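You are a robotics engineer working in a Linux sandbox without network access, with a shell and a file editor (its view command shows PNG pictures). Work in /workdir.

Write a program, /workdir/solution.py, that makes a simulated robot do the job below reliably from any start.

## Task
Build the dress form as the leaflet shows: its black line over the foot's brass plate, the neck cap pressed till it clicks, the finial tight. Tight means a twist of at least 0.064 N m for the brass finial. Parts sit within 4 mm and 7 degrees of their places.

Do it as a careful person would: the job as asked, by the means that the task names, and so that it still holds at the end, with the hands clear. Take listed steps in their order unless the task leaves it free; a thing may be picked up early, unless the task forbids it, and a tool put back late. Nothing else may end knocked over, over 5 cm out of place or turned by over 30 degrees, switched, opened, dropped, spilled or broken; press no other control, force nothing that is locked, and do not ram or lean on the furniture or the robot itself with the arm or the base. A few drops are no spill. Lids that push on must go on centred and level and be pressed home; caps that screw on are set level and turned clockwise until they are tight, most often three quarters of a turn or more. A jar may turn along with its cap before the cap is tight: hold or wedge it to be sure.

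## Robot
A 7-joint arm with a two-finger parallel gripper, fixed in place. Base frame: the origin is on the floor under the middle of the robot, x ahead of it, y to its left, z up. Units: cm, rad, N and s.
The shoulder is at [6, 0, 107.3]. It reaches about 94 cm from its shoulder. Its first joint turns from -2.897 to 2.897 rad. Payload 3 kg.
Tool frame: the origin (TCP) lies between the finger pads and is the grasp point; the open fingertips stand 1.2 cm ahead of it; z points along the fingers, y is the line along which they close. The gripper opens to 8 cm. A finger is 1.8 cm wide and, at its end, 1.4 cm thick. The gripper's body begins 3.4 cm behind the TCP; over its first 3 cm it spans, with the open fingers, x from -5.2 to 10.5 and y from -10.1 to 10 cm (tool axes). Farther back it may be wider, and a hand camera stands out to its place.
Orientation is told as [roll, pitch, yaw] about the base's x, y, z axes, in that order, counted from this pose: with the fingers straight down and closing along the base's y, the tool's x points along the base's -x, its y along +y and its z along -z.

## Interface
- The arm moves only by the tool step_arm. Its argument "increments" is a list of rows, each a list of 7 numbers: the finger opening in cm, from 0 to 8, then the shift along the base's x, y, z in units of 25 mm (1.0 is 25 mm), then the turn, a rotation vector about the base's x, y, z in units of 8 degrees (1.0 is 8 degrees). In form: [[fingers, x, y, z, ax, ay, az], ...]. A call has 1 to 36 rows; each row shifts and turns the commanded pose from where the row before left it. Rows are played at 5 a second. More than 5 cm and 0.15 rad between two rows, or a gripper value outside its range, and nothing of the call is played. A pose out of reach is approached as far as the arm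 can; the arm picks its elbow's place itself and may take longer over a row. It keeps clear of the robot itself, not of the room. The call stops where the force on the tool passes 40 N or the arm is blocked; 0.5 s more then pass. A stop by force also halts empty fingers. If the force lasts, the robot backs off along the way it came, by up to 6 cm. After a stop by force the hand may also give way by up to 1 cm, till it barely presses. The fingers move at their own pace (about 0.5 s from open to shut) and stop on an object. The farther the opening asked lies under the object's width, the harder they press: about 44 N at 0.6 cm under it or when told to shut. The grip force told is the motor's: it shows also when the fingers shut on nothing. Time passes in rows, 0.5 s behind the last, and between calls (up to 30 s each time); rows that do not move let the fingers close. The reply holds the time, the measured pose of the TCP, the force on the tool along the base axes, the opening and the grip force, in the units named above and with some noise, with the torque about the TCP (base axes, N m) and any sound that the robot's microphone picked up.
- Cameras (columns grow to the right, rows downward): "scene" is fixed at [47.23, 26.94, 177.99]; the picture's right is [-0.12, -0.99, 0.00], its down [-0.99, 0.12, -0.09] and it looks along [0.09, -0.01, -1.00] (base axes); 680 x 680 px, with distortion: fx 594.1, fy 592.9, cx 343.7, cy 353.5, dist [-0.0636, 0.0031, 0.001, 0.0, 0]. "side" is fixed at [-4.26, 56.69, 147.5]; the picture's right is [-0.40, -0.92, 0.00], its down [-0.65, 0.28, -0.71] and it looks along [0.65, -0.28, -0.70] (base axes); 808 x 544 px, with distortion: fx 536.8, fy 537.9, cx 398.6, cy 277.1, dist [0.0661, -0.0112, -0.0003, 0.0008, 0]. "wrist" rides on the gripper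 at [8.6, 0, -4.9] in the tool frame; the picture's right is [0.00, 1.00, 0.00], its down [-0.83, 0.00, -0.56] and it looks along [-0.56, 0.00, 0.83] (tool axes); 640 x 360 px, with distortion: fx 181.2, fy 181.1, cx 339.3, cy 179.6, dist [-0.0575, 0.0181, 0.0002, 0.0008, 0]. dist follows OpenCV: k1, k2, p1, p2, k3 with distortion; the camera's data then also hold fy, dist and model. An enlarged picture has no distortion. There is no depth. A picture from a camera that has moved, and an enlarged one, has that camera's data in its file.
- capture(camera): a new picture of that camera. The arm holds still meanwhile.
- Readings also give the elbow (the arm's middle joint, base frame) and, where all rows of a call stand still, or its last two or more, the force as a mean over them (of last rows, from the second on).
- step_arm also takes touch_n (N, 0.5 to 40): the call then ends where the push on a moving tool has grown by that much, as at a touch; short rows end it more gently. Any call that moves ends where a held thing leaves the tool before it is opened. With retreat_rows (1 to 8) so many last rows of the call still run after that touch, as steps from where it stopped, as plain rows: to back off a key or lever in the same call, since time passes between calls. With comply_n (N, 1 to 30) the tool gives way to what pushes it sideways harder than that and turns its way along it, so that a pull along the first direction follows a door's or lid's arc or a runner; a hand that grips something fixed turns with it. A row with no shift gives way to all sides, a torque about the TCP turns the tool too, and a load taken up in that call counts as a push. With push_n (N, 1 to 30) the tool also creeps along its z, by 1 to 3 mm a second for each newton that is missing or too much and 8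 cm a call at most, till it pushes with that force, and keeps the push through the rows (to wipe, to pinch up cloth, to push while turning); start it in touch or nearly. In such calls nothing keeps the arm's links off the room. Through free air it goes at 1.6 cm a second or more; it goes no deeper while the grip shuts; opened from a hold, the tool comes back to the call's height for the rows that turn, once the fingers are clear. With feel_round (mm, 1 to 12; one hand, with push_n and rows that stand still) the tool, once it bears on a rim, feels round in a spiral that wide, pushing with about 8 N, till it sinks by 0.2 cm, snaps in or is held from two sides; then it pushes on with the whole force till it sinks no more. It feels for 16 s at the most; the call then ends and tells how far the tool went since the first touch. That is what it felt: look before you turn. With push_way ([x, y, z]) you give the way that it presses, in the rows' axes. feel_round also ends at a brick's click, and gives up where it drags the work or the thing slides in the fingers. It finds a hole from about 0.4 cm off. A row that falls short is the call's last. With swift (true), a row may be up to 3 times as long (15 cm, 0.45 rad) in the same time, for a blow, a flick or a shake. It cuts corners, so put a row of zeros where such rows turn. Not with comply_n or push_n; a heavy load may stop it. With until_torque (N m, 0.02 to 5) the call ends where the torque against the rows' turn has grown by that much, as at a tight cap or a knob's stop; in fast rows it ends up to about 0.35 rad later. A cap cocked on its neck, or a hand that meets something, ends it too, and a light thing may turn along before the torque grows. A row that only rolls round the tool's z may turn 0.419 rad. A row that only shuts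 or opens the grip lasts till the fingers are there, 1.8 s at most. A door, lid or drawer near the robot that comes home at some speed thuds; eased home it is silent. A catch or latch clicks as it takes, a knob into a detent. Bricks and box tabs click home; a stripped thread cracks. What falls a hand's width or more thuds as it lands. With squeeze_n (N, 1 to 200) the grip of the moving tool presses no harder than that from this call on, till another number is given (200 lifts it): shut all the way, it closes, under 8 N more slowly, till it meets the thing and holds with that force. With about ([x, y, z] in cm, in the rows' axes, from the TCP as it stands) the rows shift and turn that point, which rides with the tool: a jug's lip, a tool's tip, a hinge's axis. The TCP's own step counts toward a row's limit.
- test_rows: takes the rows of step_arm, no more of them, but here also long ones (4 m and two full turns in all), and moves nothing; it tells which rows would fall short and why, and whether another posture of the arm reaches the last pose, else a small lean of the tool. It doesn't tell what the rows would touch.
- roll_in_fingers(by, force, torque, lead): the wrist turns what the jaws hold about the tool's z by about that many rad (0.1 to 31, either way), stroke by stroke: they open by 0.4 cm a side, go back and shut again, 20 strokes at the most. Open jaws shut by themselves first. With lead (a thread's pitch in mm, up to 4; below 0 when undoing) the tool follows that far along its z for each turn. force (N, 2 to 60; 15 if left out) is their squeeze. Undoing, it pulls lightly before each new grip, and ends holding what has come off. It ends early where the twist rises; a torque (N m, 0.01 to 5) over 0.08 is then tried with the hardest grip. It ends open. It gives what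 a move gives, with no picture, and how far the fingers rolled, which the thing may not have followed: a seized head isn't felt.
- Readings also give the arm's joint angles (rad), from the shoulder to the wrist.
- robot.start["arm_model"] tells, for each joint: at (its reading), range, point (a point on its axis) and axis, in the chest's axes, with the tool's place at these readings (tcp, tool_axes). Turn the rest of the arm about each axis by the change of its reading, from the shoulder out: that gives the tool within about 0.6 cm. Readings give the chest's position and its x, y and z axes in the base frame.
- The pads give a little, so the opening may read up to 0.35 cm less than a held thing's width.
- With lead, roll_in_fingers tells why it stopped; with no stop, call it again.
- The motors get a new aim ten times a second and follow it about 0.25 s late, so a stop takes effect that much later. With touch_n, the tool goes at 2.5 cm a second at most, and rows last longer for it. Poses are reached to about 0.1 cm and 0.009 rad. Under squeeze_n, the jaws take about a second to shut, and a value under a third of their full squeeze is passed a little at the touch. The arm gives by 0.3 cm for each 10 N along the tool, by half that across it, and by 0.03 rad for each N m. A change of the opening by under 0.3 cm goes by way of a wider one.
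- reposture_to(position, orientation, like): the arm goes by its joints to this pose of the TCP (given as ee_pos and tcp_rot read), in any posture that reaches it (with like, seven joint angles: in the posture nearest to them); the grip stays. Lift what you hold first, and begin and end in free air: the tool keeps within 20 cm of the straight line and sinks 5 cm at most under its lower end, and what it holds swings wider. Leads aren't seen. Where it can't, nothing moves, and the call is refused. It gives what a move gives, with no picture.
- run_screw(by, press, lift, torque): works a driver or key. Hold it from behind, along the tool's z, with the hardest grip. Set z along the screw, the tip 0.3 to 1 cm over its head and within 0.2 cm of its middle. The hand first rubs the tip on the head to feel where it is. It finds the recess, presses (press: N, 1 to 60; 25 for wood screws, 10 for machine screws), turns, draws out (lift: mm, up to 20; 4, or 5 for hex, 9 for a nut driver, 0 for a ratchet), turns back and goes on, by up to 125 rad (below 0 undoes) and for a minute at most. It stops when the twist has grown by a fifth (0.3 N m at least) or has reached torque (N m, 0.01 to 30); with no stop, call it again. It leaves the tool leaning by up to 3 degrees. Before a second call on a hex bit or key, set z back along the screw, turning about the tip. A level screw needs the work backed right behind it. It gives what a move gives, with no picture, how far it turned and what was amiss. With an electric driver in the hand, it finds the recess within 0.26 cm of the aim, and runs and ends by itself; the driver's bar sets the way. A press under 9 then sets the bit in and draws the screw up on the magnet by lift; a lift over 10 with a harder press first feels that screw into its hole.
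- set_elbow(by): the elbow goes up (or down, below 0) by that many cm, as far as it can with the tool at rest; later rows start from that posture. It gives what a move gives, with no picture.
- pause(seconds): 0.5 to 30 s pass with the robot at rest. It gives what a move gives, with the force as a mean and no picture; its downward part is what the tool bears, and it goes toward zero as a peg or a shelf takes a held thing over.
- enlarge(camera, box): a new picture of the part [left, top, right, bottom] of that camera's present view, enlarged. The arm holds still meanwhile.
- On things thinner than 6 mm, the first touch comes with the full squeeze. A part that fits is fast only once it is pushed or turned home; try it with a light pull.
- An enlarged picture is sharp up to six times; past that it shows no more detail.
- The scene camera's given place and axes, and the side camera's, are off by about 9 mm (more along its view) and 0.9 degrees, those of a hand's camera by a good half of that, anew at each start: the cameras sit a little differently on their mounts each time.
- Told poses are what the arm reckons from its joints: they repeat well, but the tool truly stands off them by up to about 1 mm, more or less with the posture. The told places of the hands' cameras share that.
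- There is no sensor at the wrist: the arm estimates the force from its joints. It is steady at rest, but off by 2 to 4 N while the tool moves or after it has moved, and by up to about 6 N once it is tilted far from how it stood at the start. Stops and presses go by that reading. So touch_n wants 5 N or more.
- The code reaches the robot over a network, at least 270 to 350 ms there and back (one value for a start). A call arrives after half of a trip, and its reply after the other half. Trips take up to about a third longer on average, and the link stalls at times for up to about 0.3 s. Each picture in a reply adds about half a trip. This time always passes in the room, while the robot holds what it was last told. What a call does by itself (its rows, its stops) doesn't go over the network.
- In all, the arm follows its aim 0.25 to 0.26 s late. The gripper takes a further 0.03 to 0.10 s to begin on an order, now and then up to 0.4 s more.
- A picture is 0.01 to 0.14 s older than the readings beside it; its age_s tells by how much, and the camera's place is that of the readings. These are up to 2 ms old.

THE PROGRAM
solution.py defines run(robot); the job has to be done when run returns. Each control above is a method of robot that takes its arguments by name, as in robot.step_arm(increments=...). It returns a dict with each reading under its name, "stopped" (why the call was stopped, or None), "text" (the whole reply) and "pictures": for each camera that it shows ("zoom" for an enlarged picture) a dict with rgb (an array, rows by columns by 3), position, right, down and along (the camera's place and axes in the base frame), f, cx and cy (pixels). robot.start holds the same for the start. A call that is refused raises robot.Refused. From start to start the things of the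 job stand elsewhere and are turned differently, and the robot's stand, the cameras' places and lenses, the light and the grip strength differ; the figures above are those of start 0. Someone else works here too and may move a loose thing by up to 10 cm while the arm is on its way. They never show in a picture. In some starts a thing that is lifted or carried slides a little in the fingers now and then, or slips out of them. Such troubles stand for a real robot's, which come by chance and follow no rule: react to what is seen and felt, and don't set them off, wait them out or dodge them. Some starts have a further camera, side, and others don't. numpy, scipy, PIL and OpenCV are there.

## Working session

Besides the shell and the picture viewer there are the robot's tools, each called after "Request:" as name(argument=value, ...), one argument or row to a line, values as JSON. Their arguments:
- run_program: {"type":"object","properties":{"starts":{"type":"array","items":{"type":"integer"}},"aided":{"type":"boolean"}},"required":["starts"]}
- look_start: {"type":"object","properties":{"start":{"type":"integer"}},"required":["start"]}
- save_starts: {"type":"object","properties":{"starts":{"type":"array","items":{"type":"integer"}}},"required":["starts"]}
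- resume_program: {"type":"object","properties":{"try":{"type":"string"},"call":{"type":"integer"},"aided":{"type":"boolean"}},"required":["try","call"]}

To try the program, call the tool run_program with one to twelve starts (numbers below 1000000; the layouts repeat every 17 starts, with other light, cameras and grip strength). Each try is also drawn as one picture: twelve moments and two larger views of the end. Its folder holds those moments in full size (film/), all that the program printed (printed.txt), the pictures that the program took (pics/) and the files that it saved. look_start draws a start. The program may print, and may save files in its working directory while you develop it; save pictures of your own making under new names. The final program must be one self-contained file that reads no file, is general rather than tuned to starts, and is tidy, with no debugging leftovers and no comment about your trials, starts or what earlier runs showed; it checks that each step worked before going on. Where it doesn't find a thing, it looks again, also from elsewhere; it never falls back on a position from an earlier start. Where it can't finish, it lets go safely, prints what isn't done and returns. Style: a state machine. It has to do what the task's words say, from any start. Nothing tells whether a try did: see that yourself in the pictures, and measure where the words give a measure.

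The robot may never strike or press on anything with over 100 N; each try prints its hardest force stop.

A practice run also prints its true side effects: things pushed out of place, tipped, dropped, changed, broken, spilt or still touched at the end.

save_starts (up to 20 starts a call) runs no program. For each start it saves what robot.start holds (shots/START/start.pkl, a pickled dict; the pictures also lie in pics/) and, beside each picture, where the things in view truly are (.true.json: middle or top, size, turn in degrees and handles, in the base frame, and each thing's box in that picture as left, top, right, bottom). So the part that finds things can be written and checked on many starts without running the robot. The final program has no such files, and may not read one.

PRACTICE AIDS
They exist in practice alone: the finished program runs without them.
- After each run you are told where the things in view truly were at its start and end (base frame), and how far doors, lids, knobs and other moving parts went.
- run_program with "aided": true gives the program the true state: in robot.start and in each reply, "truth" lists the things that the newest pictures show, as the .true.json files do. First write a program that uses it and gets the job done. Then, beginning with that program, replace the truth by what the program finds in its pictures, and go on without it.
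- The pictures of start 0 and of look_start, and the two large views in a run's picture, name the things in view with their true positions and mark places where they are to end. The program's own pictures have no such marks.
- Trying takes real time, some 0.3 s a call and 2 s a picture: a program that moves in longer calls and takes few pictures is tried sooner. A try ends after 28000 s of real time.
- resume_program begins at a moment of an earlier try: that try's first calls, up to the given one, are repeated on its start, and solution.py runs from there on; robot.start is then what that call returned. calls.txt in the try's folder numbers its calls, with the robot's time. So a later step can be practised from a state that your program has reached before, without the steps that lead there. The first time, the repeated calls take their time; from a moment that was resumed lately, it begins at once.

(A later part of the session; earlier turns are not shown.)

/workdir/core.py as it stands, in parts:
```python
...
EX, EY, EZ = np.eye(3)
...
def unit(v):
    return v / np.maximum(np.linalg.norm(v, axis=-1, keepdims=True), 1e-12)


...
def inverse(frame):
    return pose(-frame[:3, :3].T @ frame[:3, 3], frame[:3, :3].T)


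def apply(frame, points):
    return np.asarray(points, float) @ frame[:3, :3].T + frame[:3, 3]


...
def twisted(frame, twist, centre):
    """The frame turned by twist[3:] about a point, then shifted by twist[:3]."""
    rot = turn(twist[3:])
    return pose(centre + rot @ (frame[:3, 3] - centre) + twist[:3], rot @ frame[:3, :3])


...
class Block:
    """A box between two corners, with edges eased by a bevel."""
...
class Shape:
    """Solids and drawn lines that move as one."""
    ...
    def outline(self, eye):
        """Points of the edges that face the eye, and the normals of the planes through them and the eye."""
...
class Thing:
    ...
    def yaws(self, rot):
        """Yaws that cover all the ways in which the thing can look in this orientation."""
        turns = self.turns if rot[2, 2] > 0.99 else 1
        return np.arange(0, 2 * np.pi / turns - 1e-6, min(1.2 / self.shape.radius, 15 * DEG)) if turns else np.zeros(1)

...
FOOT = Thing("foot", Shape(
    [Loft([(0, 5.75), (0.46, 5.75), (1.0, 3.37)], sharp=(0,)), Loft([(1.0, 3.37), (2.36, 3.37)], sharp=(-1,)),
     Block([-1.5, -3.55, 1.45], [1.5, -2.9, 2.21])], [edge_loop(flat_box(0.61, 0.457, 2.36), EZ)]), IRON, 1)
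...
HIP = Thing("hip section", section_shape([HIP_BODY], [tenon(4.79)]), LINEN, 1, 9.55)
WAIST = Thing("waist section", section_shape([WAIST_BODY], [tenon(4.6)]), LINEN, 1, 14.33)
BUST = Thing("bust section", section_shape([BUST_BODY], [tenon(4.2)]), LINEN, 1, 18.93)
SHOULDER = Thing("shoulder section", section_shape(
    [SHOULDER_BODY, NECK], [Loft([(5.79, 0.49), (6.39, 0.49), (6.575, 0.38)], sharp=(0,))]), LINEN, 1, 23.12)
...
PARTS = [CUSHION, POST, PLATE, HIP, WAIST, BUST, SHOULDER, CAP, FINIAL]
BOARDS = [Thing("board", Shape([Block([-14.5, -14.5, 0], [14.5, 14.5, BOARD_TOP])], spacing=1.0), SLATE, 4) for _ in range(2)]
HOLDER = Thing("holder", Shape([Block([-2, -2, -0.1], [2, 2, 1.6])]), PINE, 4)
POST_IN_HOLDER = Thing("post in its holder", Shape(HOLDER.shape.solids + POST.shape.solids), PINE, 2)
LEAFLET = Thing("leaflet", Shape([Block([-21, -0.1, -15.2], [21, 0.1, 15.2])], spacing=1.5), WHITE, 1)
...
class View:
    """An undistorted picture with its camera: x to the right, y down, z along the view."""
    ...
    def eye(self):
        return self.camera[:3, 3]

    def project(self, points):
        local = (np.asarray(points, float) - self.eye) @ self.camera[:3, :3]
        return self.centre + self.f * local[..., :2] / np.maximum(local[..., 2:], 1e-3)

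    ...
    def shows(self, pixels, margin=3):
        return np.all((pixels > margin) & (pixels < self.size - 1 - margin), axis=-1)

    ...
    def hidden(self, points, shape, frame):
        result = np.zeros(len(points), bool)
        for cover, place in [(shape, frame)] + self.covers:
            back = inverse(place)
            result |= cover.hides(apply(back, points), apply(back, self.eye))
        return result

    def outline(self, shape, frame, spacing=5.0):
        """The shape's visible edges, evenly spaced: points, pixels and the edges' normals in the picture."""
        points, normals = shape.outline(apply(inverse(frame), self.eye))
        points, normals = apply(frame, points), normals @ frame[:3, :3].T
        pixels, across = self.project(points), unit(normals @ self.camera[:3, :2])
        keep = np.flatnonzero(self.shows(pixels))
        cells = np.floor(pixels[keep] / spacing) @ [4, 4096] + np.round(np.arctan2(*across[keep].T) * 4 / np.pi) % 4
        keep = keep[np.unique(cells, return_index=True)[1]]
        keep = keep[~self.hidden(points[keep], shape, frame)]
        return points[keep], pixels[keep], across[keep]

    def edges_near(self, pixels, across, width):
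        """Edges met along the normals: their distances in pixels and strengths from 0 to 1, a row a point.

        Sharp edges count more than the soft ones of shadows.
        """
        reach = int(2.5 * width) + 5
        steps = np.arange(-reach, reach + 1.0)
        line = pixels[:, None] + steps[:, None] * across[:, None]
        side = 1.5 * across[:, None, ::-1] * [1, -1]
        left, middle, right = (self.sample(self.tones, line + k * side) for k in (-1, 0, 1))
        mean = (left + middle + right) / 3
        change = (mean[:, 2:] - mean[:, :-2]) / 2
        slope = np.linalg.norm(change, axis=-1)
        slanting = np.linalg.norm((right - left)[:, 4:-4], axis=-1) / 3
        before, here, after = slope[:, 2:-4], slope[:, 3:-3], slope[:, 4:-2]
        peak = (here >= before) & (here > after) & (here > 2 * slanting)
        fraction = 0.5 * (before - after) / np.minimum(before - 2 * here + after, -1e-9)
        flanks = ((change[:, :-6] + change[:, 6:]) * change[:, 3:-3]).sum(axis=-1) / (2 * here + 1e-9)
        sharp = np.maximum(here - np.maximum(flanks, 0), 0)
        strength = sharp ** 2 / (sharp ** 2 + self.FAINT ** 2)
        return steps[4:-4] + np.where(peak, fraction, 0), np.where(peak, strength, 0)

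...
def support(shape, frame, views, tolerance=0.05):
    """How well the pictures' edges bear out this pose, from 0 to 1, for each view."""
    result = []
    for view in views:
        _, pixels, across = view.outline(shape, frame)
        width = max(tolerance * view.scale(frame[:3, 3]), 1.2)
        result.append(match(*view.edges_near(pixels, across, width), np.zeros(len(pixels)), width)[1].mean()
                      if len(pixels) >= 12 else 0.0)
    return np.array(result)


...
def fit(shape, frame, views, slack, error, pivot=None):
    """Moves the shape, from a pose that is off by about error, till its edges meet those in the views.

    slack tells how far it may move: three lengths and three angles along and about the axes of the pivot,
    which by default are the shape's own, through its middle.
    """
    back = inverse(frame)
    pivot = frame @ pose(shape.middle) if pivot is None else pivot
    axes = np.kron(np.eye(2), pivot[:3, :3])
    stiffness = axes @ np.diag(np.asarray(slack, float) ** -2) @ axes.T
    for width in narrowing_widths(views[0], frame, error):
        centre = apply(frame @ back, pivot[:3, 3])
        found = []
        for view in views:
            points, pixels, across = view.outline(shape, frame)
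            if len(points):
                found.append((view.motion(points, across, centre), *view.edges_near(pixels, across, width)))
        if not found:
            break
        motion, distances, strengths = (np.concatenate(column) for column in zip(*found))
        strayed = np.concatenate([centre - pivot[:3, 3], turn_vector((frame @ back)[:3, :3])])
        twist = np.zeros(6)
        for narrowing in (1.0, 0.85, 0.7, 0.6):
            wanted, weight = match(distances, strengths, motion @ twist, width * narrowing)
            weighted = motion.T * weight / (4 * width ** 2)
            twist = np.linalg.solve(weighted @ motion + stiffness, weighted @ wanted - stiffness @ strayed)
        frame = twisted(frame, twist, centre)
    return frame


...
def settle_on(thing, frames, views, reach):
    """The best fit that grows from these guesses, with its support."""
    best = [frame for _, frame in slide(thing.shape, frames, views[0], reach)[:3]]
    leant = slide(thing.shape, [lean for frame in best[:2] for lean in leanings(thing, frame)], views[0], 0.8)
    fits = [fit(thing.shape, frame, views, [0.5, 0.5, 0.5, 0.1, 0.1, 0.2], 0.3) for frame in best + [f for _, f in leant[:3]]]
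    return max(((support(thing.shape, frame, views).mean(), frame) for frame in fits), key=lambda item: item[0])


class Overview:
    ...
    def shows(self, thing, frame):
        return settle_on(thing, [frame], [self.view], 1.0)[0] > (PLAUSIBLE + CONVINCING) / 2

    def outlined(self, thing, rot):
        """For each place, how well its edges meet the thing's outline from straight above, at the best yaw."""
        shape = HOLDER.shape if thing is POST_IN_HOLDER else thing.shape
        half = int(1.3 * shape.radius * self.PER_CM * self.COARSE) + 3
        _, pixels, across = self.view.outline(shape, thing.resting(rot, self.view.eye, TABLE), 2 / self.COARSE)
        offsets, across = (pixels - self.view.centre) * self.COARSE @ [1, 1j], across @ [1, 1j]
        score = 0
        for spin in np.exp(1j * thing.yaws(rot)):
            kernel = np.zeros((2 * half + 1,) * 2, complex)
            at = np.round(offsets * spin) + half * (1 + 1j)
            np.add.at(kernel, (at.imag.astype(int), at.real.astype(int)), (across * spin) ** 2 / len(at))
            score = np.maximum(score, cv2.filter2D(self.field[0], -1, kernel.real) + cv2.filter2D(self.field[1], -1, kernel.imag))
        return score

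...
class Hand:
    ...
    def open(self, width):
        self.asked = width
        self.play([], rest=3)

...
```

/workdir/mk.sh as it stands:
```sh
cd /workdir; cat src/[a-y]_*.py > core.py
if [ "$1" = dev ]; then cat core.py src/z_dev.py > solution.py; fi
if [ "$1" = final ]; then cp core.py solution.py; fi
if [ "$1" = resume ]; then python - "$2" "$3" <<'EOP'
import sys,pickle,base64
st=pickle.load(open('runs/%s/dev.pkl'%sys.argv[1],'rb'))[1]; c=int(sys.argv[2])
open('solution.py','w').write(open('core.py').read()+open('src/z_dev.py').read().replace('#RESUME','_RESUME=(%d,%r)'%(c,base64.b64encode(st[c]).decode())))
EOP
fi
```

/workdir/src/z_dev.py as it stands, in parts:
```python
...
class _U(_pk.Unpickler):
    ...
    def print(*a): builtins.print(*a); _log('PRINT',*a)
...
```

View /workdir/v/a.jpg

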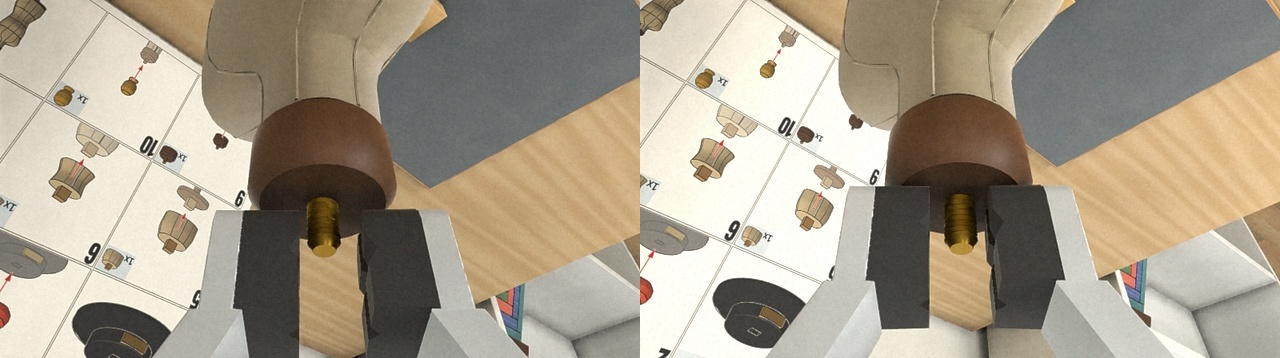

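```bash
cd /workdir && python - <<'EOF'
s=open('src/d_fit.py').read()
old=s[s.index('    def outline(self, shape, frame, spacing=5.0):'):s.index('    def edges_near(')]
new='''    def outline(self, shape, frame, spacing=5.0):
        """The shape's visible edges, evenly spaced: points, pixels and the edges' normals in the picture.

        Also gives their share in all the edges that face the camera.
        """
        points, normals = shape.outline(apply(inverse(frame), self.eye))
        points, normals = apply(frame, points), normals @ frame[:3, :3].T
        pixels, across = self.project(points), unit(normals @ self.camera[:3, :2])
        cells = np.floor(pixels / spacing) @ [4, 40960] + np.round(np.arctan2(*across.T) * 4 / np.pi) % 4
        spaced = np.unique(cells, return_index=True)[1]
        keep = spaced[self.shows(pixels[spaced])]
        keep = keep[~self.hidden(points[keep], shape, frame)]
        return points[keep], pixels[keep], across[keep], len(keep) / max(len(spaced), 1)

'''
s=s.replace(old,new)
s=s.replace("points, pixels, across = view.outline(shape, frame)","points, pixels, across, _ = view.outline(shape, frame)")
s=s.replace("_, pixels, across = view.outline(shape, frame)","_, pixels, across, share = view.outline(shape, frame)")
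open('src/d_fit.py','w').write(s)
s=open('src/e_find.py').read()
s=s.replace("_, pixels, across = view.outline(","_, pixels, across, _ = view.outline(").replace("_, pixels, across = self.view.outline(","_, pixels, across, _ = self.view.outline(")
open('src/e_find.py','w').write(s)
EOF
sh mk.sh; cat > devv.py <<'EOF'
from core import *
import pickle,glob
np.set_printoptions(precision=2,suppress=True,linewidth=200)
ALL=[FOOT,*PARTS,HOLDER,LEAFLET,*BOARDS,POST_IN_HOLDER]
def load(run): return pickle.load(open('runs/%s/dev.pkl'%run,'rb'))[0]
def mkview(x):
    v=View(dict(rgb=cv2.imdecode(x['jpg'],1)[:,:,::-1].copy(),f=x['f'],cx=x['centre'][0],cy=x['centre'][1]),x['camera'],x['tool'])
    v.covers=[(ALL[k[0]].shape if isinstance(k[0],int) else Shape([Block(*b) for b in k]),fr) for k,fr in x['covers']]
    return v
def draw(v,shape,frame):
    im=v.rgb[:,:,::-1].copy()
    for p in v.outline(shape,frame)[1]: cv2.circle(im,(int(round(p[0])),int(round(p[1]))),1,(0,255,0),-1)
    return im
EOF
cat > t15.py <<'EOF'
from devv import *
import collections
S=collections.defaultdict(list); W=collections.defaultdict(list)
for run in ['018_start121','018_start123','018_start127','018_start132','018_start134','017_start119','017_start120']:
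    seen=set()
    for x in load(run):
        t=ALL[x['thing']]; v=mkview(x); sh=v.outline(t.shape,x['frame'])[3]; su=support(t.shape,x['frame'],[v])[0]
        S[x['tag'],t.name,x['frame'][2,3]>80].append((sh,su))
        if x['tag']=='rec' and t in (HIP,WAIST,BUST,SHOULDER) and x['frame'][2,3]<80 and t not in seen:
            seen.add(t)
            for o in (HIP,WAIST,BUST,SHOULDER):
                if o is not t:
                    mid=apply(x['frame'],t.shape.middle)
                    W[t.name,o.name].append(settle_on(o,[twisted(x['frame'],np.r_[0,0,0,sp*EZ],mid) for sp in o.yaws(np.eye(3))],[v],2.5)[0])
for k in sorted(S):
    a=np.array(S[k]); print(k,len(a),'share min %.2f med %.2f'%(a[:,0].min(),np.median(a[:,0])),'support min %.2f med %.2f'%(a[:,1].min(),np.median(a[:,1])))
for k in W: print(k,np.array(W[k]))
EOF
python t15.py
```

```text
('cal', 'foot', np.False_) 42 share min 0.80 med 0.88 support min 0.56 med 0.76
('grasp', 'bust section', np.False_) 7 share min 0.99 med 1.00 support min 0.71 med 0.73
('grasp', 'finial', np.False_) 8 share min 0.55 med 0.78 support min 0.86 med 0.89
('grasp', 'hip section', np.False_) 8 share min 0.96 med 0.99 support min 0.73 med 0.78
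('grasp', 'neck cap', np.False_) 11 share min 0.97 med 1.00 support min 0.84 med 0.86
('grasp', 'oval plate', np.False_) 7 share min 1.00 med 1.00 support min 0.76 med 0.83
('grasp', 'pin cushion', np.False_) 11 share min 0.94 med 1.00 support min 0.03 med 0.83
('grasp', 'post', np.False_) 7 share min 0.65 med 0.68 support min 0.71 med 0.74
('grasp', 'shoulder section', np.False_) 7 share min 0.82 med 0.93 support min 0.76 med 0.79
('grasp', 'waist section', np.False_) 7 share min 0.72 med 0.88 support min 0.59 med 0.73
('hand', 'bust section', np.False_) 7 share min 0.83 med 0.86 support min 0.65 med 0.68
('hand', 'bust section', np.True_) 7 share min 0.83 med 0.86 support min 0.59 med 0.72
('hand', 'finial', np.False_) 8 share min 0.59 med 0.85 support min 0.79 med 0.84
('hand', 'finial', np.True_) 8 share min 0.61 med 0.86 support min 0.81 med 0.85
('hand', 'hip section', np.False_) 8 share min 0.86 med 0.88 support min 0.62 med 0.75
('hand', 'hip section', np.True_) 8 share min 0.83 med 0.88 support min 0.65 med 0.75
('hand', 'neck cap', np.False_) 11 share min 0.89 med 0.92 support min 0.81 med 0.88
('hand', 'neck cap', np.True_) 11 share min 0.88 med 0.93 support min 0.79 med 0.88
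('hand', 'oval plate', np.False_) 7 share min 0.95 med 0.95 support min 0.80 med 0.84
('hand', 'oval plate', np.True_) 7 share min 0.91 med 0.95 support min 0.82 med 0.88
('hand', 'pin cushion', np.False_) 10 share min 0.82 med 0.92 support min 0.76 med 0.79
('hand', 'pin cushion', np.True_) 9 share min 0.82 med 0.90 support min 0.51 med 0.75
('hand', 'post', np.False_) 7 share min 0.67 med 0.70 support min 0.71 med 0.74
('hand', 'post', np.True_) 7 share min 0.67 med 0.70 support min 0.71 med 0.78
('hand', 'shoulder section', np.False_) 7 share min 0.71 med 0.81 support min 0.57 med 0.75
('hand', 'shoulder section', np.True_) 7 share min 0.69 med 0.81 support min 0.71 med 0.78
('hand', 'waist section', np.False_) 7 share min 0.72 med 0.80 support min 0.61 med 0.73
('hand', 'waist section', np.True_) 7 share min 0.69 med 0.79 support min 0.68 med 0.72
('rec', 'bust section', np.False_) 14 share min 0.96 med 0.98 support min 0.63 med 0.71
('rec', 'bust section', np.True_) 16 share min 0.97 med 0.98 support min 0.55 med 0.68
('rec', 'finial', np.False_) 16 share min 0.58 med 0.81 support min 0.82 med 0.86
('rec', 'finial', np.True_) 28 share min 0.77 med 0.80 support min 0.77 med 0.85
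('rec', 'foot', np.False_) 7 share min 0.88 med 0.93 support min 0.81 med 0.87
('rec', 'hip section', np.False_) 16 share min 0.96 med 0.97 support min 0.63 med 0.75
('rec', 'hip section', np.True_) 14 share min 0.96 med 0.97 support min 0.66 med 0.73
('rec', 'neck cap', np.False_) 22 share min 1.00 med 1.00 support min 0.81 med 0.88
('rec', 'neck cap', np.True_) 32 share min 1.00 med 1.00 support min 0.85 med 0.87
('rec', 'oval plate', np.False_) 14 share min 1.00 med 1.00 support min 0.72 med 0.81
('rec', 'oval plate', np.True_) 14 share min 1.00 med 1.00 support min 0.80 med 0.84
('rec', 'pin cushion', np.False_) 38 share min 0.89 med 1.00 support min 0.08 med 0.81
('rec', 'post', np.False_) 29 share min 0.62 med 0.67 support min 0.59 med 0.71
('rec', 'shoulder section', np.False_) 14 share min 0.86 med 0.93 support min 0.71 med 0.77
('rec', 'shoulder section', np.True_) 15 share min 0.86 med 0.94 support min 0.61 med 0.71
('rec', 'waist section', np.False_) 14 share min 0.93 med 0.94 support min 0.69 med 0.77
('rec', 'waist section', np.True_) 17 share min 0.93 med 0.94 support min 0.57 med 0.67
('seat', 'bust section', np.True_) 7 share min 0.71 med 0.94 support min 0.62 med 0.70
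('seat', 'foot', np.False_) 14 share min 0.80 med 0.85 support min 0.71 med 0.79
('seat', 'hip section', np.True_) 7 share min 0.82 med 1.00 support min 0.68 med 0.72
('seat', 'neck cap', np.True_) 7 share min 1.00 med 1.00 support min 0.76 med 0.83
('seat', 'oval plate', np.True_) 7 share min 0.37 med 0.88 support min 0.80 med 0.85
('seat', 'post', np.False_) 7 share min 0.48 med 0.49 support min 0.72 med 0.79
('seat', 'shoulder section', np.True_) 7 share min 0.74 med 0.98 support min 0.58 med 0.70
('seat', 'waist section', np.True_) 7 share min 0.51 med 0.63 support min 0.60 med 0.65
('turned_in_form', 'bust section', np.True_) 30 share min 0.41 med 0.47 support min 0.33 med 0.46
('turned_in_form', 'hip section', np.True_) 30 share min 0.45 med 0.54 support min 0.43 med 0.66
('turned_in_form', 'oval plate', np.True_) 30 share min 0.19 med 0.26 support min 0.47 med 0.73
('turned_in_form', 'shoulder section', np.True_) 30 share min 0.58 med 0.73 support min 0.51 med 0.65
('turned_in_form', 'waist section', np.True_) 30 share min 0.36 med 0.44 support min 0.24 med 0.44
('hip section', 'waist section') [0.45 0.51 0.43 0.51 0.41 0.39 0.43]
('hip section', 'bust section') [0.37 0.41 0.4  0.44 0.4  0.37 0.43]
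('hip section', 'shoulder section') [0.27 0.29 0.26 0.28 0.32 0.28 0.3 ]
('waist section', 'hip section') [0.41 0.41 0.38 0.32 0.31 0.34 0.47]
('waist section', 'bust section') [0.25 0.38 0.39 0.33 0.3  0.25 0.52]
('waist section', 'shoulder section') [0.32 0.31 0.32 0.31 0.3  0.34 0.3 ]
('bust section', 'hip section') [0.37 0.33 0.4  0.33 0.32 0.34 0.33]
('bust section', 'waist section') [0.35 0.35 0.39 0.35 0.4  0.33 0.37]
('bust section', 'shoulder section') [0.27 0.33 0.31 0.25 0.29 0.29 0.27]
('shoulder section', 'hip section') [0.2  0.26 0.21 0.25 0.25 0.17 0.34]
('shoulder section', 'waist section') [0.21 0.24 0.18 0.22 0.22 0.21 0.23]
('shoulder section', 'bust section') [0.18 0.2  0.23 0.25 0.24 0.26 0.26]
```

```bash
cd /workdir && ls && wc -l src/*.py && cat mk.sh && cat src/a_head.py src/b_solids.py src/c_parts.py
```

```text
b1.pkl
b2.pkl
bundle.py
core.py
data.py
devlib.py
devv.py
exp1.py
exp2.py
exp3.py
exp4.py
exp5.py
exp6.py
exp7.py
mk.sh
mont.py
mshots.py
o1.txt
o2.txt
ov.py
ov2.py
pics
qs.py
rect.py
runs
shapes0.py
shots
solution.py
src
start0
t0.py
t1.py
t10.py
t11.py
t12.py
t13.py
t14.py
t15.py
t2.py
t3.py
t4.py
t5.py
t6.py
t7.py
t8.py
t9.py
t_b1.py
t_b2.py
t_fit0.py
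top_truth.pkl
v
viz.py
worlds.pkl
   95 src/a_head.py
  148 src/b_solids.py
  143 src/c_parts.py
  173 src/d_fit.py
  260 src/e_find.py
  239 src/f_plan.py
  145 src/g_hand.py
  456 src/h_states.py
  103 src/z_dev.py
 1762 total
cd /workdir; cat src/[a-y]_*.py > core.py
if [ "$1" = dev ]; then cat core.py src/z_dev.py > solution.py; fi
if [ "$1" = final ]; then cp core.py solution.py; fi
if [ "$1" = resume ]; then python - "$2" "$3" <<'EOP'
import sys,pickle,base64
st=pickle.load(open('runs/%s/dev.pkl'%sys.argv[1],'rb'))[1]; c=int(sys.argv[2])
open('solution.py','w').write(open('core.py').read()+open('src/z_dev.py').read().replace('#RESUME','_RESUME=(%d,%r)'%(c,base64.b64encode(st[c]).decode())))
EOP
fi
"""Builds the dress form.

Every part is found by fitting its shape to the edges in camera pictures: roughly in the scene camera,
then closely in the wrist camera. A state machine fetches the parts in the leaflet's order, seats them,
tightens the finial and turns the form back so that its black line stands over the brass plate.
Lengths are in cm, angles in rad, poses are 4 x 4 matrices in the base frame.
"""
import collections
import contextlib
import enum
import itertools

import cv2
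import numpy as np
from scipy.spatial import ConvexHull, cKDTree
from scipy.spatial.transform import Rotation

DEG = np.pi / 180
EX, EY, EZ = np.eye(3)
ARM_ROOT = np.array([6.0, 0.0, 107.3])


# ---------------------------------------------------------------- poses

def unit(v):
    return v / np.maximum(np.linalg.norm(v, axis=-1, keepdims=True), 1e-12)


def wrap(angle):
    return (angle + np.pi) % (2 * np.pi) - np.pi


def turn(vector):
    return cv2.Rodrigues(np.asarray(vector, float))[0]


def turn_vector(rot):
    return Rotation.from_matrix(rot).as_rotvec()


def pose(position=(0, 0, 0), rot=np.eye(3)):
    result = np.eye(4)
    result[:3, :3], result[:3, 3] = rot, position
    return result


def upright(position, yaw=0.0):
    return pose(position, turn(yaw * EZ))


def inverse(frame):
    return pose(-frame[:3, :3].T @ frame[:3, 3], frame[:3, :3].T)


def apply(frame, points):
    return np.asarray(points, float) @ frame[:3, :3].T + frame[:3, 3]


def shifted(frame, shift):
    return pose(frame[:3, 3] + shift, frame[:3, :3])


def twisted(frame, twist, centre):
    """The frame turned by twist[3:] about a point, then shifted by twist[:3]."""
    rot = turn(twist[3:])
    return pose(centre + rot @ (frame[:3, 3] - centre) + twist[:3], rot @ frame[:3, :3])


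def yaw_of(frame):
    return np.arctan2(frame[1, 0] - frame[0, 1], frame[0, 0] + frame[1, 1])


def tilt_of(frame):
    return np.arccos(np.clip(frame[2, 2], -1, 1))


def angle_between(a, b):
    return np.linalg.norm(turn_vector(a[:3, :3] @ b[:3, :3].T))


def heading(angle):
    return np.array([np.cos(angle), np.sin(angle), 0.0])


def azimuth_of(point):
    return np.arctan2(point[1] - ARM_ROOT[1], point[0] - ARM_ROOT[0])


def around_root(azimuth, radius, height):
    return ARM_ROOT * [1, 1, 0] + radius * heading(azimuth) + height * EZ


def flat_distance(a, b):
    return np.hypot(a[0] - b[0], a[1] - b[1])


# ---------------------------------------------------------------- solids

def edge_line(start, end, normal_a, normal_b, spacing=0.12):
    """Samples of a straight edge, as rows of point, tangent and the normals of its two faces."""
    start, end = np.asarray(start, float), np.asarray(end, float)
    length = np.linalg.norm(end - start)
    count = int(np.clip(length / spacing, 2, 40))
    margin = min(0.1 / length, 0.25)
    points = start + np.linspace(margin, 1 - margin, count)[:, None] * (end - start)
    return np.stack(np.broadcast_arrays(points, unit(end - start), np.asarray(normal_a, float),
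                                        np.asarray(normal_b, float)), axis=1)


def edge_loop(corners, normal):
    """Samples of a closed outline drawn on a flat face."""
    return np.concatenate([edge_line(a, b, normal, normal) for a, b in zip(corners, np.roll(corners, 1, axis=0))])


class Block:
    """A box between two corners, with edges eased by a bevel."""
    skin = None

    def __init__(self, low, high, bevel=0.0, rooted=False):
        self.low, self.high = np.minimum(low, high).astype(float), np.maximum(low, high).astype(float)
        middle, half = (self.low + self.high) / 2, (self.high - self.low) / 2
        lines = []
        for k, sign_i, sign_j in itertools.product(range(3), (-1, 1), (-1, 1)):
            along, a, b = np.eye(3)[k], sign_i * np.eye(3)[k - 1], sign_j * np.eye(3)[k - 2]
            at_root = rooted and a[2] + b[2] < 0
            point = middle + (a + b) * (half - (0 if at_root else bevel))
            faces = (a + b + EZ,) * 2 if at_root else (a, b)
            lines.append(edge_line(point - along * half, point + along * half, *faces))
        self.edges = np.concatenate(lines)

    def contains(self, points, margin):
        return np.all((points > self.low + margin) & (points < self.high - margin), axis=-1)

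    def depth(self, points):
        """About how far the points lie inside; below zero outside."""
        outside = np.maximum(self.low - points, points - self.high)
        return -np.linalg.norm(np.maximum(outside, 0), axis=-1) - np.minimum(outside.max(axis=-1), 0)

    def cloud(self, spacing):
        ticks = [np.linspace(a, b, int(np.ceil((b - a) / spacing)) + 1) for a, b in zip(self.low, self.high)]
        grid = np.stack(np.meshgrid(*ticks), axis=-1).reshape(-1, 3)
        return grid[~self.contains(grid, 1e-6)]


class Loft:
    """A body of oval rings (z, half width, half depth, shift along y), listed from bottom to top.

    Round rings are given as (z, radius); a power over 2 makes the ovals squarer. The rings named in sharp
    show as edges; bore is the radius of a hole along the axis.
    """
    ANGLES = np.linspace(0, 2 * np.pi, 72, endpoint=False)

    def __init__(self, rings, sharp=(0, -1), bore=0.0, power=2.0):
        rings = np.array([(r[0], r[1], r[1], 0) if len(r) == 2 else (*r, 0)[:4] for r in rings], float)
        self.rings, self.bore, self.power = rings, bore, power
        points, normals, firsts, lasts = [], [], [], []
        for lower, upper in zip(rings, rings[1:]):
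            count = int(np.linalg.norm(upper - lower) / 0.17) + 2
            band, tangents = self.circles(np.linspace(lower, upper, count))
            points.append(band)
            normals.append(unit(np.cross(tangents, band[-1] - band[0])))
            firsts.append(normals[-1][0])
            lasts.append(normals[-1][-1])
        self.skin = np.concatenate(points), np.concatenate(normals)
        circles, tangents = self.circles(rings)
        below, above = [-EZ] + lasts, firsts + [EZ]
        self.edges = np.concatenate([np.zeros((0, 4, 3))] + [
            np.stack(np.broadcast_arrays(circles[i], unit(tangents[i]), below[i], above[i]), axis=1) for i in sharp])

    def circles(self, rings):
        z, a, b, y = (column[:, None] for column in rings.T)
        cos, sin = np.cos(self.ANGLES), np.sin(self.ANGLES)
        swell = (np.abs(cos) ** self.power + np.abs(sin) ** self.power) ** (-1 / self.power)
        points = np.stack(np.broadcast_arrays(a * swell * cos, y + b * swell * sin, z), axis=-1)
        return points, np.roll(points, -1, axis=1) - np.roll(points, 1, axis=1)

    def ring_at(self, z):
        return [np.interp(z, self.rings[:, 0], self.rings[:, k]) for k in (1, 2, 3)]

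    def contains(self, points, margin):
        x, y, z = np.moveaxis(points, -1, 0)
        a, b, shift = self.ring_at(z)
        inside = np.abs(x / (a - margin)) ** self.power + np.abs((y - shift) / (b - margin)) ** self.power < 1
        if self.bore:
            inside &= np.hypot(x, y) > self.bore + margin
        return inside & (z > self.rings[0, 0] + margin) & (z < self.rings[-1, 0] - margin)

    def cloud(self, spacing):
        points = self.skin[0].reshape(-1, 3)
        ends = [self.circles(self.rings[[0, -1]] * [1, k, k, 1])[0].reshape(-1, 3) for k in (0.1, 0.4, 0.7)]
        points = np.concatenate([self.circles(self.rings[[0, -1]])[0].reshape(-1, 3), points] + ends)
        return points[np.unique(np.round(points / spacing), axis=0, return_index=True)[1]]

    def horizon(self, eye):
        """The points where rays from the eye graze the skin, with the skin's normals there."""
        points, normals = self.skin
        facing = np.einsum("ijk,ijk->ij", normals, eye - points)
        found = []
        for axis in (0, 1):
            i, j = np.nonzero(facing * np.roll(facing, -1, axis) < 0)
            if axis == 0:
                i, j = i[i < len(facing) - 1], j[i < len(facing) - 1]
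            after = (i + 1, j) if axis == 0 else (i, (j + 1) % facing.shape[1])
            share = (facing[i, j] / (facing[i, j] - facing[after]))[:, None]
            found.append([(1 - share) * grid[i, j] + share * grid[after] for grid in (points, normals)])
        return np.concatenate([f[0] for f in found]), unit(np.concatenate([f[1] for f in found]))


class Shape:
    """Solids and drawn lines that move as one."""
    RAY_STEPS = np.cumsum(np.geomspace(0.12, 0.9, 26))

    def __init__(self, solids, marks=(), spacing=0.6):
        self.solids = solids
        self.edges = np.concatenate([s.edges for s in solids] + list(marks))
        self.cloud = np.concatenate([s.cloud(spacing) for s in solids])
        self.low, self.high = self.cloud.min(axis=0), self.cloud.max(axis=0)
        self.middle = np.array([0, 0, (self.low[2] + self.high[2]) / 2])
        self.width = (self.high - self.low)[:2].min()
        self.radius = np.linalg.norm(self.cloud - self.middle, axis=1).max()

    def hides(self, points, eye):
        """Whether this shape lies between the points and the eye, all in its own frame."""
        rays = unit(eye - points)
        nearest = np.einsum("ij,ij->i", self.middle - points, rays)
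        gap = np.linalg.norm(points + nearest[:, None] * rays - self.middle, axis=1)
        near = np.flatnonzero((gap < self.radius) & (nearest > -self.radius))
        begin = np.maximum(nearest[near] - self.radius, 0)
        samples = points[near, None] + (begin[:, None] + self.RAY_STEPS)[..., None] * rays[near, None]
        hidden = np.zeros(len(points), bool)
        for solid in self.solids:
            hidden[near] |= solid.contains(samples, 0.03).any(axis=1)
        return hidden

    def outline(self, eye):
        """Points of the edges that face the eye, and the normals of the planes through them and the eye."""
        point, tangent, face_a, face_b = np.moveaxis(self.edges, 1, 0)
        ray = unit(eye - point)
        shown = np.maximum(np.einsum("ij,ij->i", face_a, ray), np.einsum("ij,ij->i", face_b, ray)) > 0.05
        found = [(point[shown], unit(np.cross(tangent[shown], ray[shown])))]
        found += [s.horizon(eye) for s in self.solids if s.skin is not None]
        return np.concatenate([f[0] for f in found]), np.concatenate([f[1] for f in found])

# ---------------------------------------------------------------- the parts
# Each part's frame lies in its underside, on the form's axis, with x along the oval and the front at -y.

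TABLE = 74.0
BOARD_TOP = 0.8
OVAL = 2.3


def tenon(z, half_x=1.165, half_y=0.777, height=1.93):
    return Block([-half_x, -half_y, z], [half_x, half_y, z + height], rooted=True)


def front_line(loft):
    """The corners of the line down the front of a loft."""
    return np.array([(0, y - b - 0.02, z) for z, _, b, y in loft.rings])


def section_shape(lofts, others):
    marks = []
    for corners, side in itertools.product(map(front_line, lofts), (-0.1, 0.1)):
        for lower, upper in zip(corners, corners[1:]):
            normal = unit(np.cross(EX, upper - lower))
            marks.append(edge_line(lower + side * EX, upper + side * EX, normal, normal))
    return Shape(lofts + others, marks)


def rim(radius, z):
    """A circle that shows from above."""
    edges = Loft([(z - 1, radius), (z, radius)], sharp=(-1,)).edges
    edges[:, 2] = EZ
    return edges


def flat_box(half_x, half_y, z):
    return np.array([[-half_x, -half_y, z], [half_x, -half_y, z], [half_x, half_y, z], [-half_x, half_y, z]])


HIP_BODY = Loft([(0, 4.60, 3.11, 0.09), (1.2, 4.67, 3.20, 0.135), (2.4, 4.66, 3.22, 0.16), (3.6, 4.345, 3.04, 0.11),
            (4.79, 3.895, 2.75, 0.04)], power=OVAL)
WAIST_BODY = Loft([(0, 3.90, 2.755, 0.035), (0.92, 3.56, 2.53, 0), (1.84, 3.24, 2.30, -0.03), (2.76, 3.15, 2.26, -0.05),
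              (3.68, 3.33, 2.38, -0.08), (4.6, 3.54, 2.49, -0.15)], power=OVAL)
BUST_BODY = Loft([(0, 3.55, 2.46, -0.13), (1.05, 3.85, 2.79, -0.32), (2.1, 3.96, 3.05, -0.46), (3.15, 4.20, 3.0, -0.30),
             (4.2, 4.33, 2.81, -0.095)], power=OVAL)
SHOULDER_BODY = Loft([(0, 4.33, 2.825, -0.10), (0.8, 4.6, 2.62, 0), (1.6, 4.8, 2.39, 0.07), (2.1, 4.735, 2.16, 0.08),
                 (2.6, 4.33, 1.94, 0.09), (3.1, 3.29, 1.68, 0.10), (3.6, 1.865, 1.43, 0.09), (4.0, 1.33, 1.35, 0.045)],
                sharp=(0,), power=OVAL)
NECK = Loft([(4.0, 1.3), (4.6, 1.31), (5.79, 1.285)], sharp=(-1,))

PINE = (-0.3, 0.07, 0.02)
WHITE, SLATE, IRON = (0.25, -0.2, -0.42), (-0.42, -0.3, -0.56), (-0.64, -0.22, -0.47)
RED, WALNUT, LINEN, BRASS = (-0.25, 0.77, 0.41), (-0.45, 0.14, 0.02), (0.08, -0.1, -0.155), (-0.5, 0.13, 0.98)


class Thing:
    """A kind of thing on the table.

    colour is told against the table's; turns is how often the shape repeats in a full turn, 0 if it is round;
    seat is its height over the foot's underside in the finished form.
    """

    def __init__(self, name, shape, colour, turns, seat=0.0):
        self.name, self.shape, self.colour = name, shape, np.float32(colour)
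        self.turns, self.seat = turns, seat
        self.line = np.concatenate([front_line(s) for s in shape.solids if s.skin is not None]) if colour is LINEN else None

    def yaws(self, rot):
        """Yaws that cover all the ways in which the thing can look in this orientation."""
        turns = self.turns if rot[2, 2] > 0.99 else 1
        return np.arange(0, 2 * np.pi / turns - 1e-6, min(1.2 / self.shape.radius, 15 * DEG)) if turns else np.zeros(1)

    def resting(self, rot, spot, height):
        """The pose with this orientation whose middle is over the spot and whose lowest point is at that height."""
        low = ((self.shape.cloud - self.shape.middle) @ rot[2]).min()
        return pose(np.array([spot[0], spot[1], height - low]) - rot @ self.shape.middle, rot)

    def lying(self):
        """The orientations, other than upright, in which the thing can rest."""
        if self not in PARTS or self is CUSHION:
            return []
        count = np.arange(600) + 0.5
        ups = np.array([np.sin(b) * heading(a) + np.cos(b) * EZ for a, b in zip(2.39996 * count, np.arccos(1 - count / 300))])
        if not self.turns:
            ups = np.array([np.sin(b) * EX + np.cos(b) * EZ for b in np.linspace(0, np.pi, 61)])
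        heights = -(ups @ (self.shape.cloud - self.shape.cloud.mean(axis=0)).T).min(axis=1)
        lowest = np.where(ups @ ups.T > np.cos(20 * DEG), heights, np.inf).min(axis=1)
        ups = ups[(heights <= lowest) & (ups[:, 2] < 0.85) & ((ups[:, 1] >= 0) | (self.turns != 2))]
        return [turn(unit(np.cross(up, EZ) + 1e-9 * EY) * np.arccos(up[2])) for up in ups]


FOOT = Thing("foot", Shape(
    [Loft([(0, 5.75), (0.46, 5.75), (1.0, 3.37)], sharp=(0,)), Loft([(1.0, 3.37), (2.36, 3.37)], sharp=(-1,)),
     Block([-1.5, -3.55, 1.45], [1.5, -2.9, 2.21])], [edge_loop(flat_box(0.61, 0.457, 2.36), EZ)]), IRON, 1)
CUSHION = Thing("pin cushion", Shape(
    [Loft([(0, 2.35), (0.34, 2.71), (0.95, 2.88), (1.48, 2.71), (1.83, 2.23)], sharp=(), bore=1.38)],
    [rim(1.02, 1.44), rim(1.38, 1.83)]), RED, 0, 2.4)
POST = Thing("post", Shape(
    [Block([-0.576, -0.4, 0], [0.576, 0.4, 1.6]), tenon(7.8, 0.576, 0.4, 1.57),
     Loft([(1.6, 0.88), (3.77, 0.88), (4.2, 0.63), (4.7, 0.83), (5.2, 0.63), (5.63, 0.88), (7.8, 0.88)])]),
    WALNUT, 2, 0.8)
PLATE = Thing("oval plate", Shape(
    [Loft([(0, 4.42, 2.92), (0.15, 4.57, 3.08), (0.82, 4.57, 3.08), (0.97, 4.42, 2.92)], sharp=(), power=OVAL),
     tenon(0.97)]), WALNUT, 2, 8.6)
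HIP = Thing("hip section", section_shape([HIP_BODY], [tenon(4.79)]), LINEN, 1, 9.55)
WAIST = Thing("waist section", section_shape([WAIST_BODY], [tenon(4.6)]), LINEN, 1, 14.33)
BUST = Thing("bust section", section_shape([BUST_BODY], [tenon(4.2)]), LINEN, 1, 18.93)
SHOULDER = Thing("shoulder section", section_shape(
    [SHOULDER_BODY, NECK], [Loft([(5.79, 0.49), (6.39, 0.49), (6.575, 0.38)], sharp=(0,))]), LINEN, 1, 23.12)
CAP = Thing("neck cap", Shape(
    [Loft([(0, 1.385), (0.57, 1.44), (1.06, 1.44), (1.41, 1.2)]), Loft([(1.41, 0.29), (2.12, 0.29), (2.3, 0.19)], sharp=(0,))]),
    WALNUT, 0, 28.9)
FINIAL = Thing("finial", Shape(
    [Loft([(0, 0.77), (0.1, 0.775), (0.5, 0.575), (0.72, 0.85), (1.21, 1.09), (1.98, 1.135), (2.58, 0.79)])]),
    BRASS, 0, 30.3)
PARTS = [CUSHION, POST, PLATE, HIP, WAIST, BUST, SHOULDER, CAP, FINIAL]

BOARDS = [Thing("board", Shape([Block([-14.5, -14.5, 0], [14.5, 14.5, BOARD_TOP])], spacing=1.0), SLATE, 4) for _ in range(2)]
HOLDER = Thing("holder", Shape([Block([-2, -2, -0.1], [2, 2, 1.6])]), PINE, 4)
POST_IN_HOLDER = Thing("post in its holder", Shape(HOLDER.shape.solids + POST.shape.solids), PINE, 2)
LEAFLET = Thing("leaflet", Shape([Block([-21, -0.1, -15.2], [21, 0.1, 15.2])], spacing=1.5), WHITE, 1)
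LEAFLET_LEAN = turn(-29.5 * DEG * EX)


class Hold:
    """A place to grip a part: its widths along x and y, or one if it is round, and the fingertips' lowest height."""

    def __init__(self, widths, floor, cost=0.0):
        self.widths, self.floor, self.cost = widths, floor, cost


HOLDS = {
    CUSHION: [Hold([5.7], 0.05)],
    POST: [Hold([1.15, 0.8], 7.8), Hold([1.76], 5.4, 1.0)],
    PLATE: [Hold([2.33, 1.55], 0.97)],
    HIP: [Hold([2.33, 1.55], 4.79)],
    WAIST: [Hold([2.33, 1.55], 4.6)],
    BUST: [Hold([2.33, 1.55], 4.2)],
    SHOULDER: [Hold([2.6], 3.95)],
    CAP: [Hold([2.85], 0.0)],
    FINIAL: [Hold([2.25], 0.35)],
}
ENTRY = {CUSHION: 0.3, POST: 3.5, PLATE: 1.6, HIP: 1.95, WAIST: 1.95, BUST: 1.95, SHOULDER: 1.95, CAP: 0.8, FINIAL: 0.9}
PROUD = {CAP: 0.2, FINIAL: 0.6}
```

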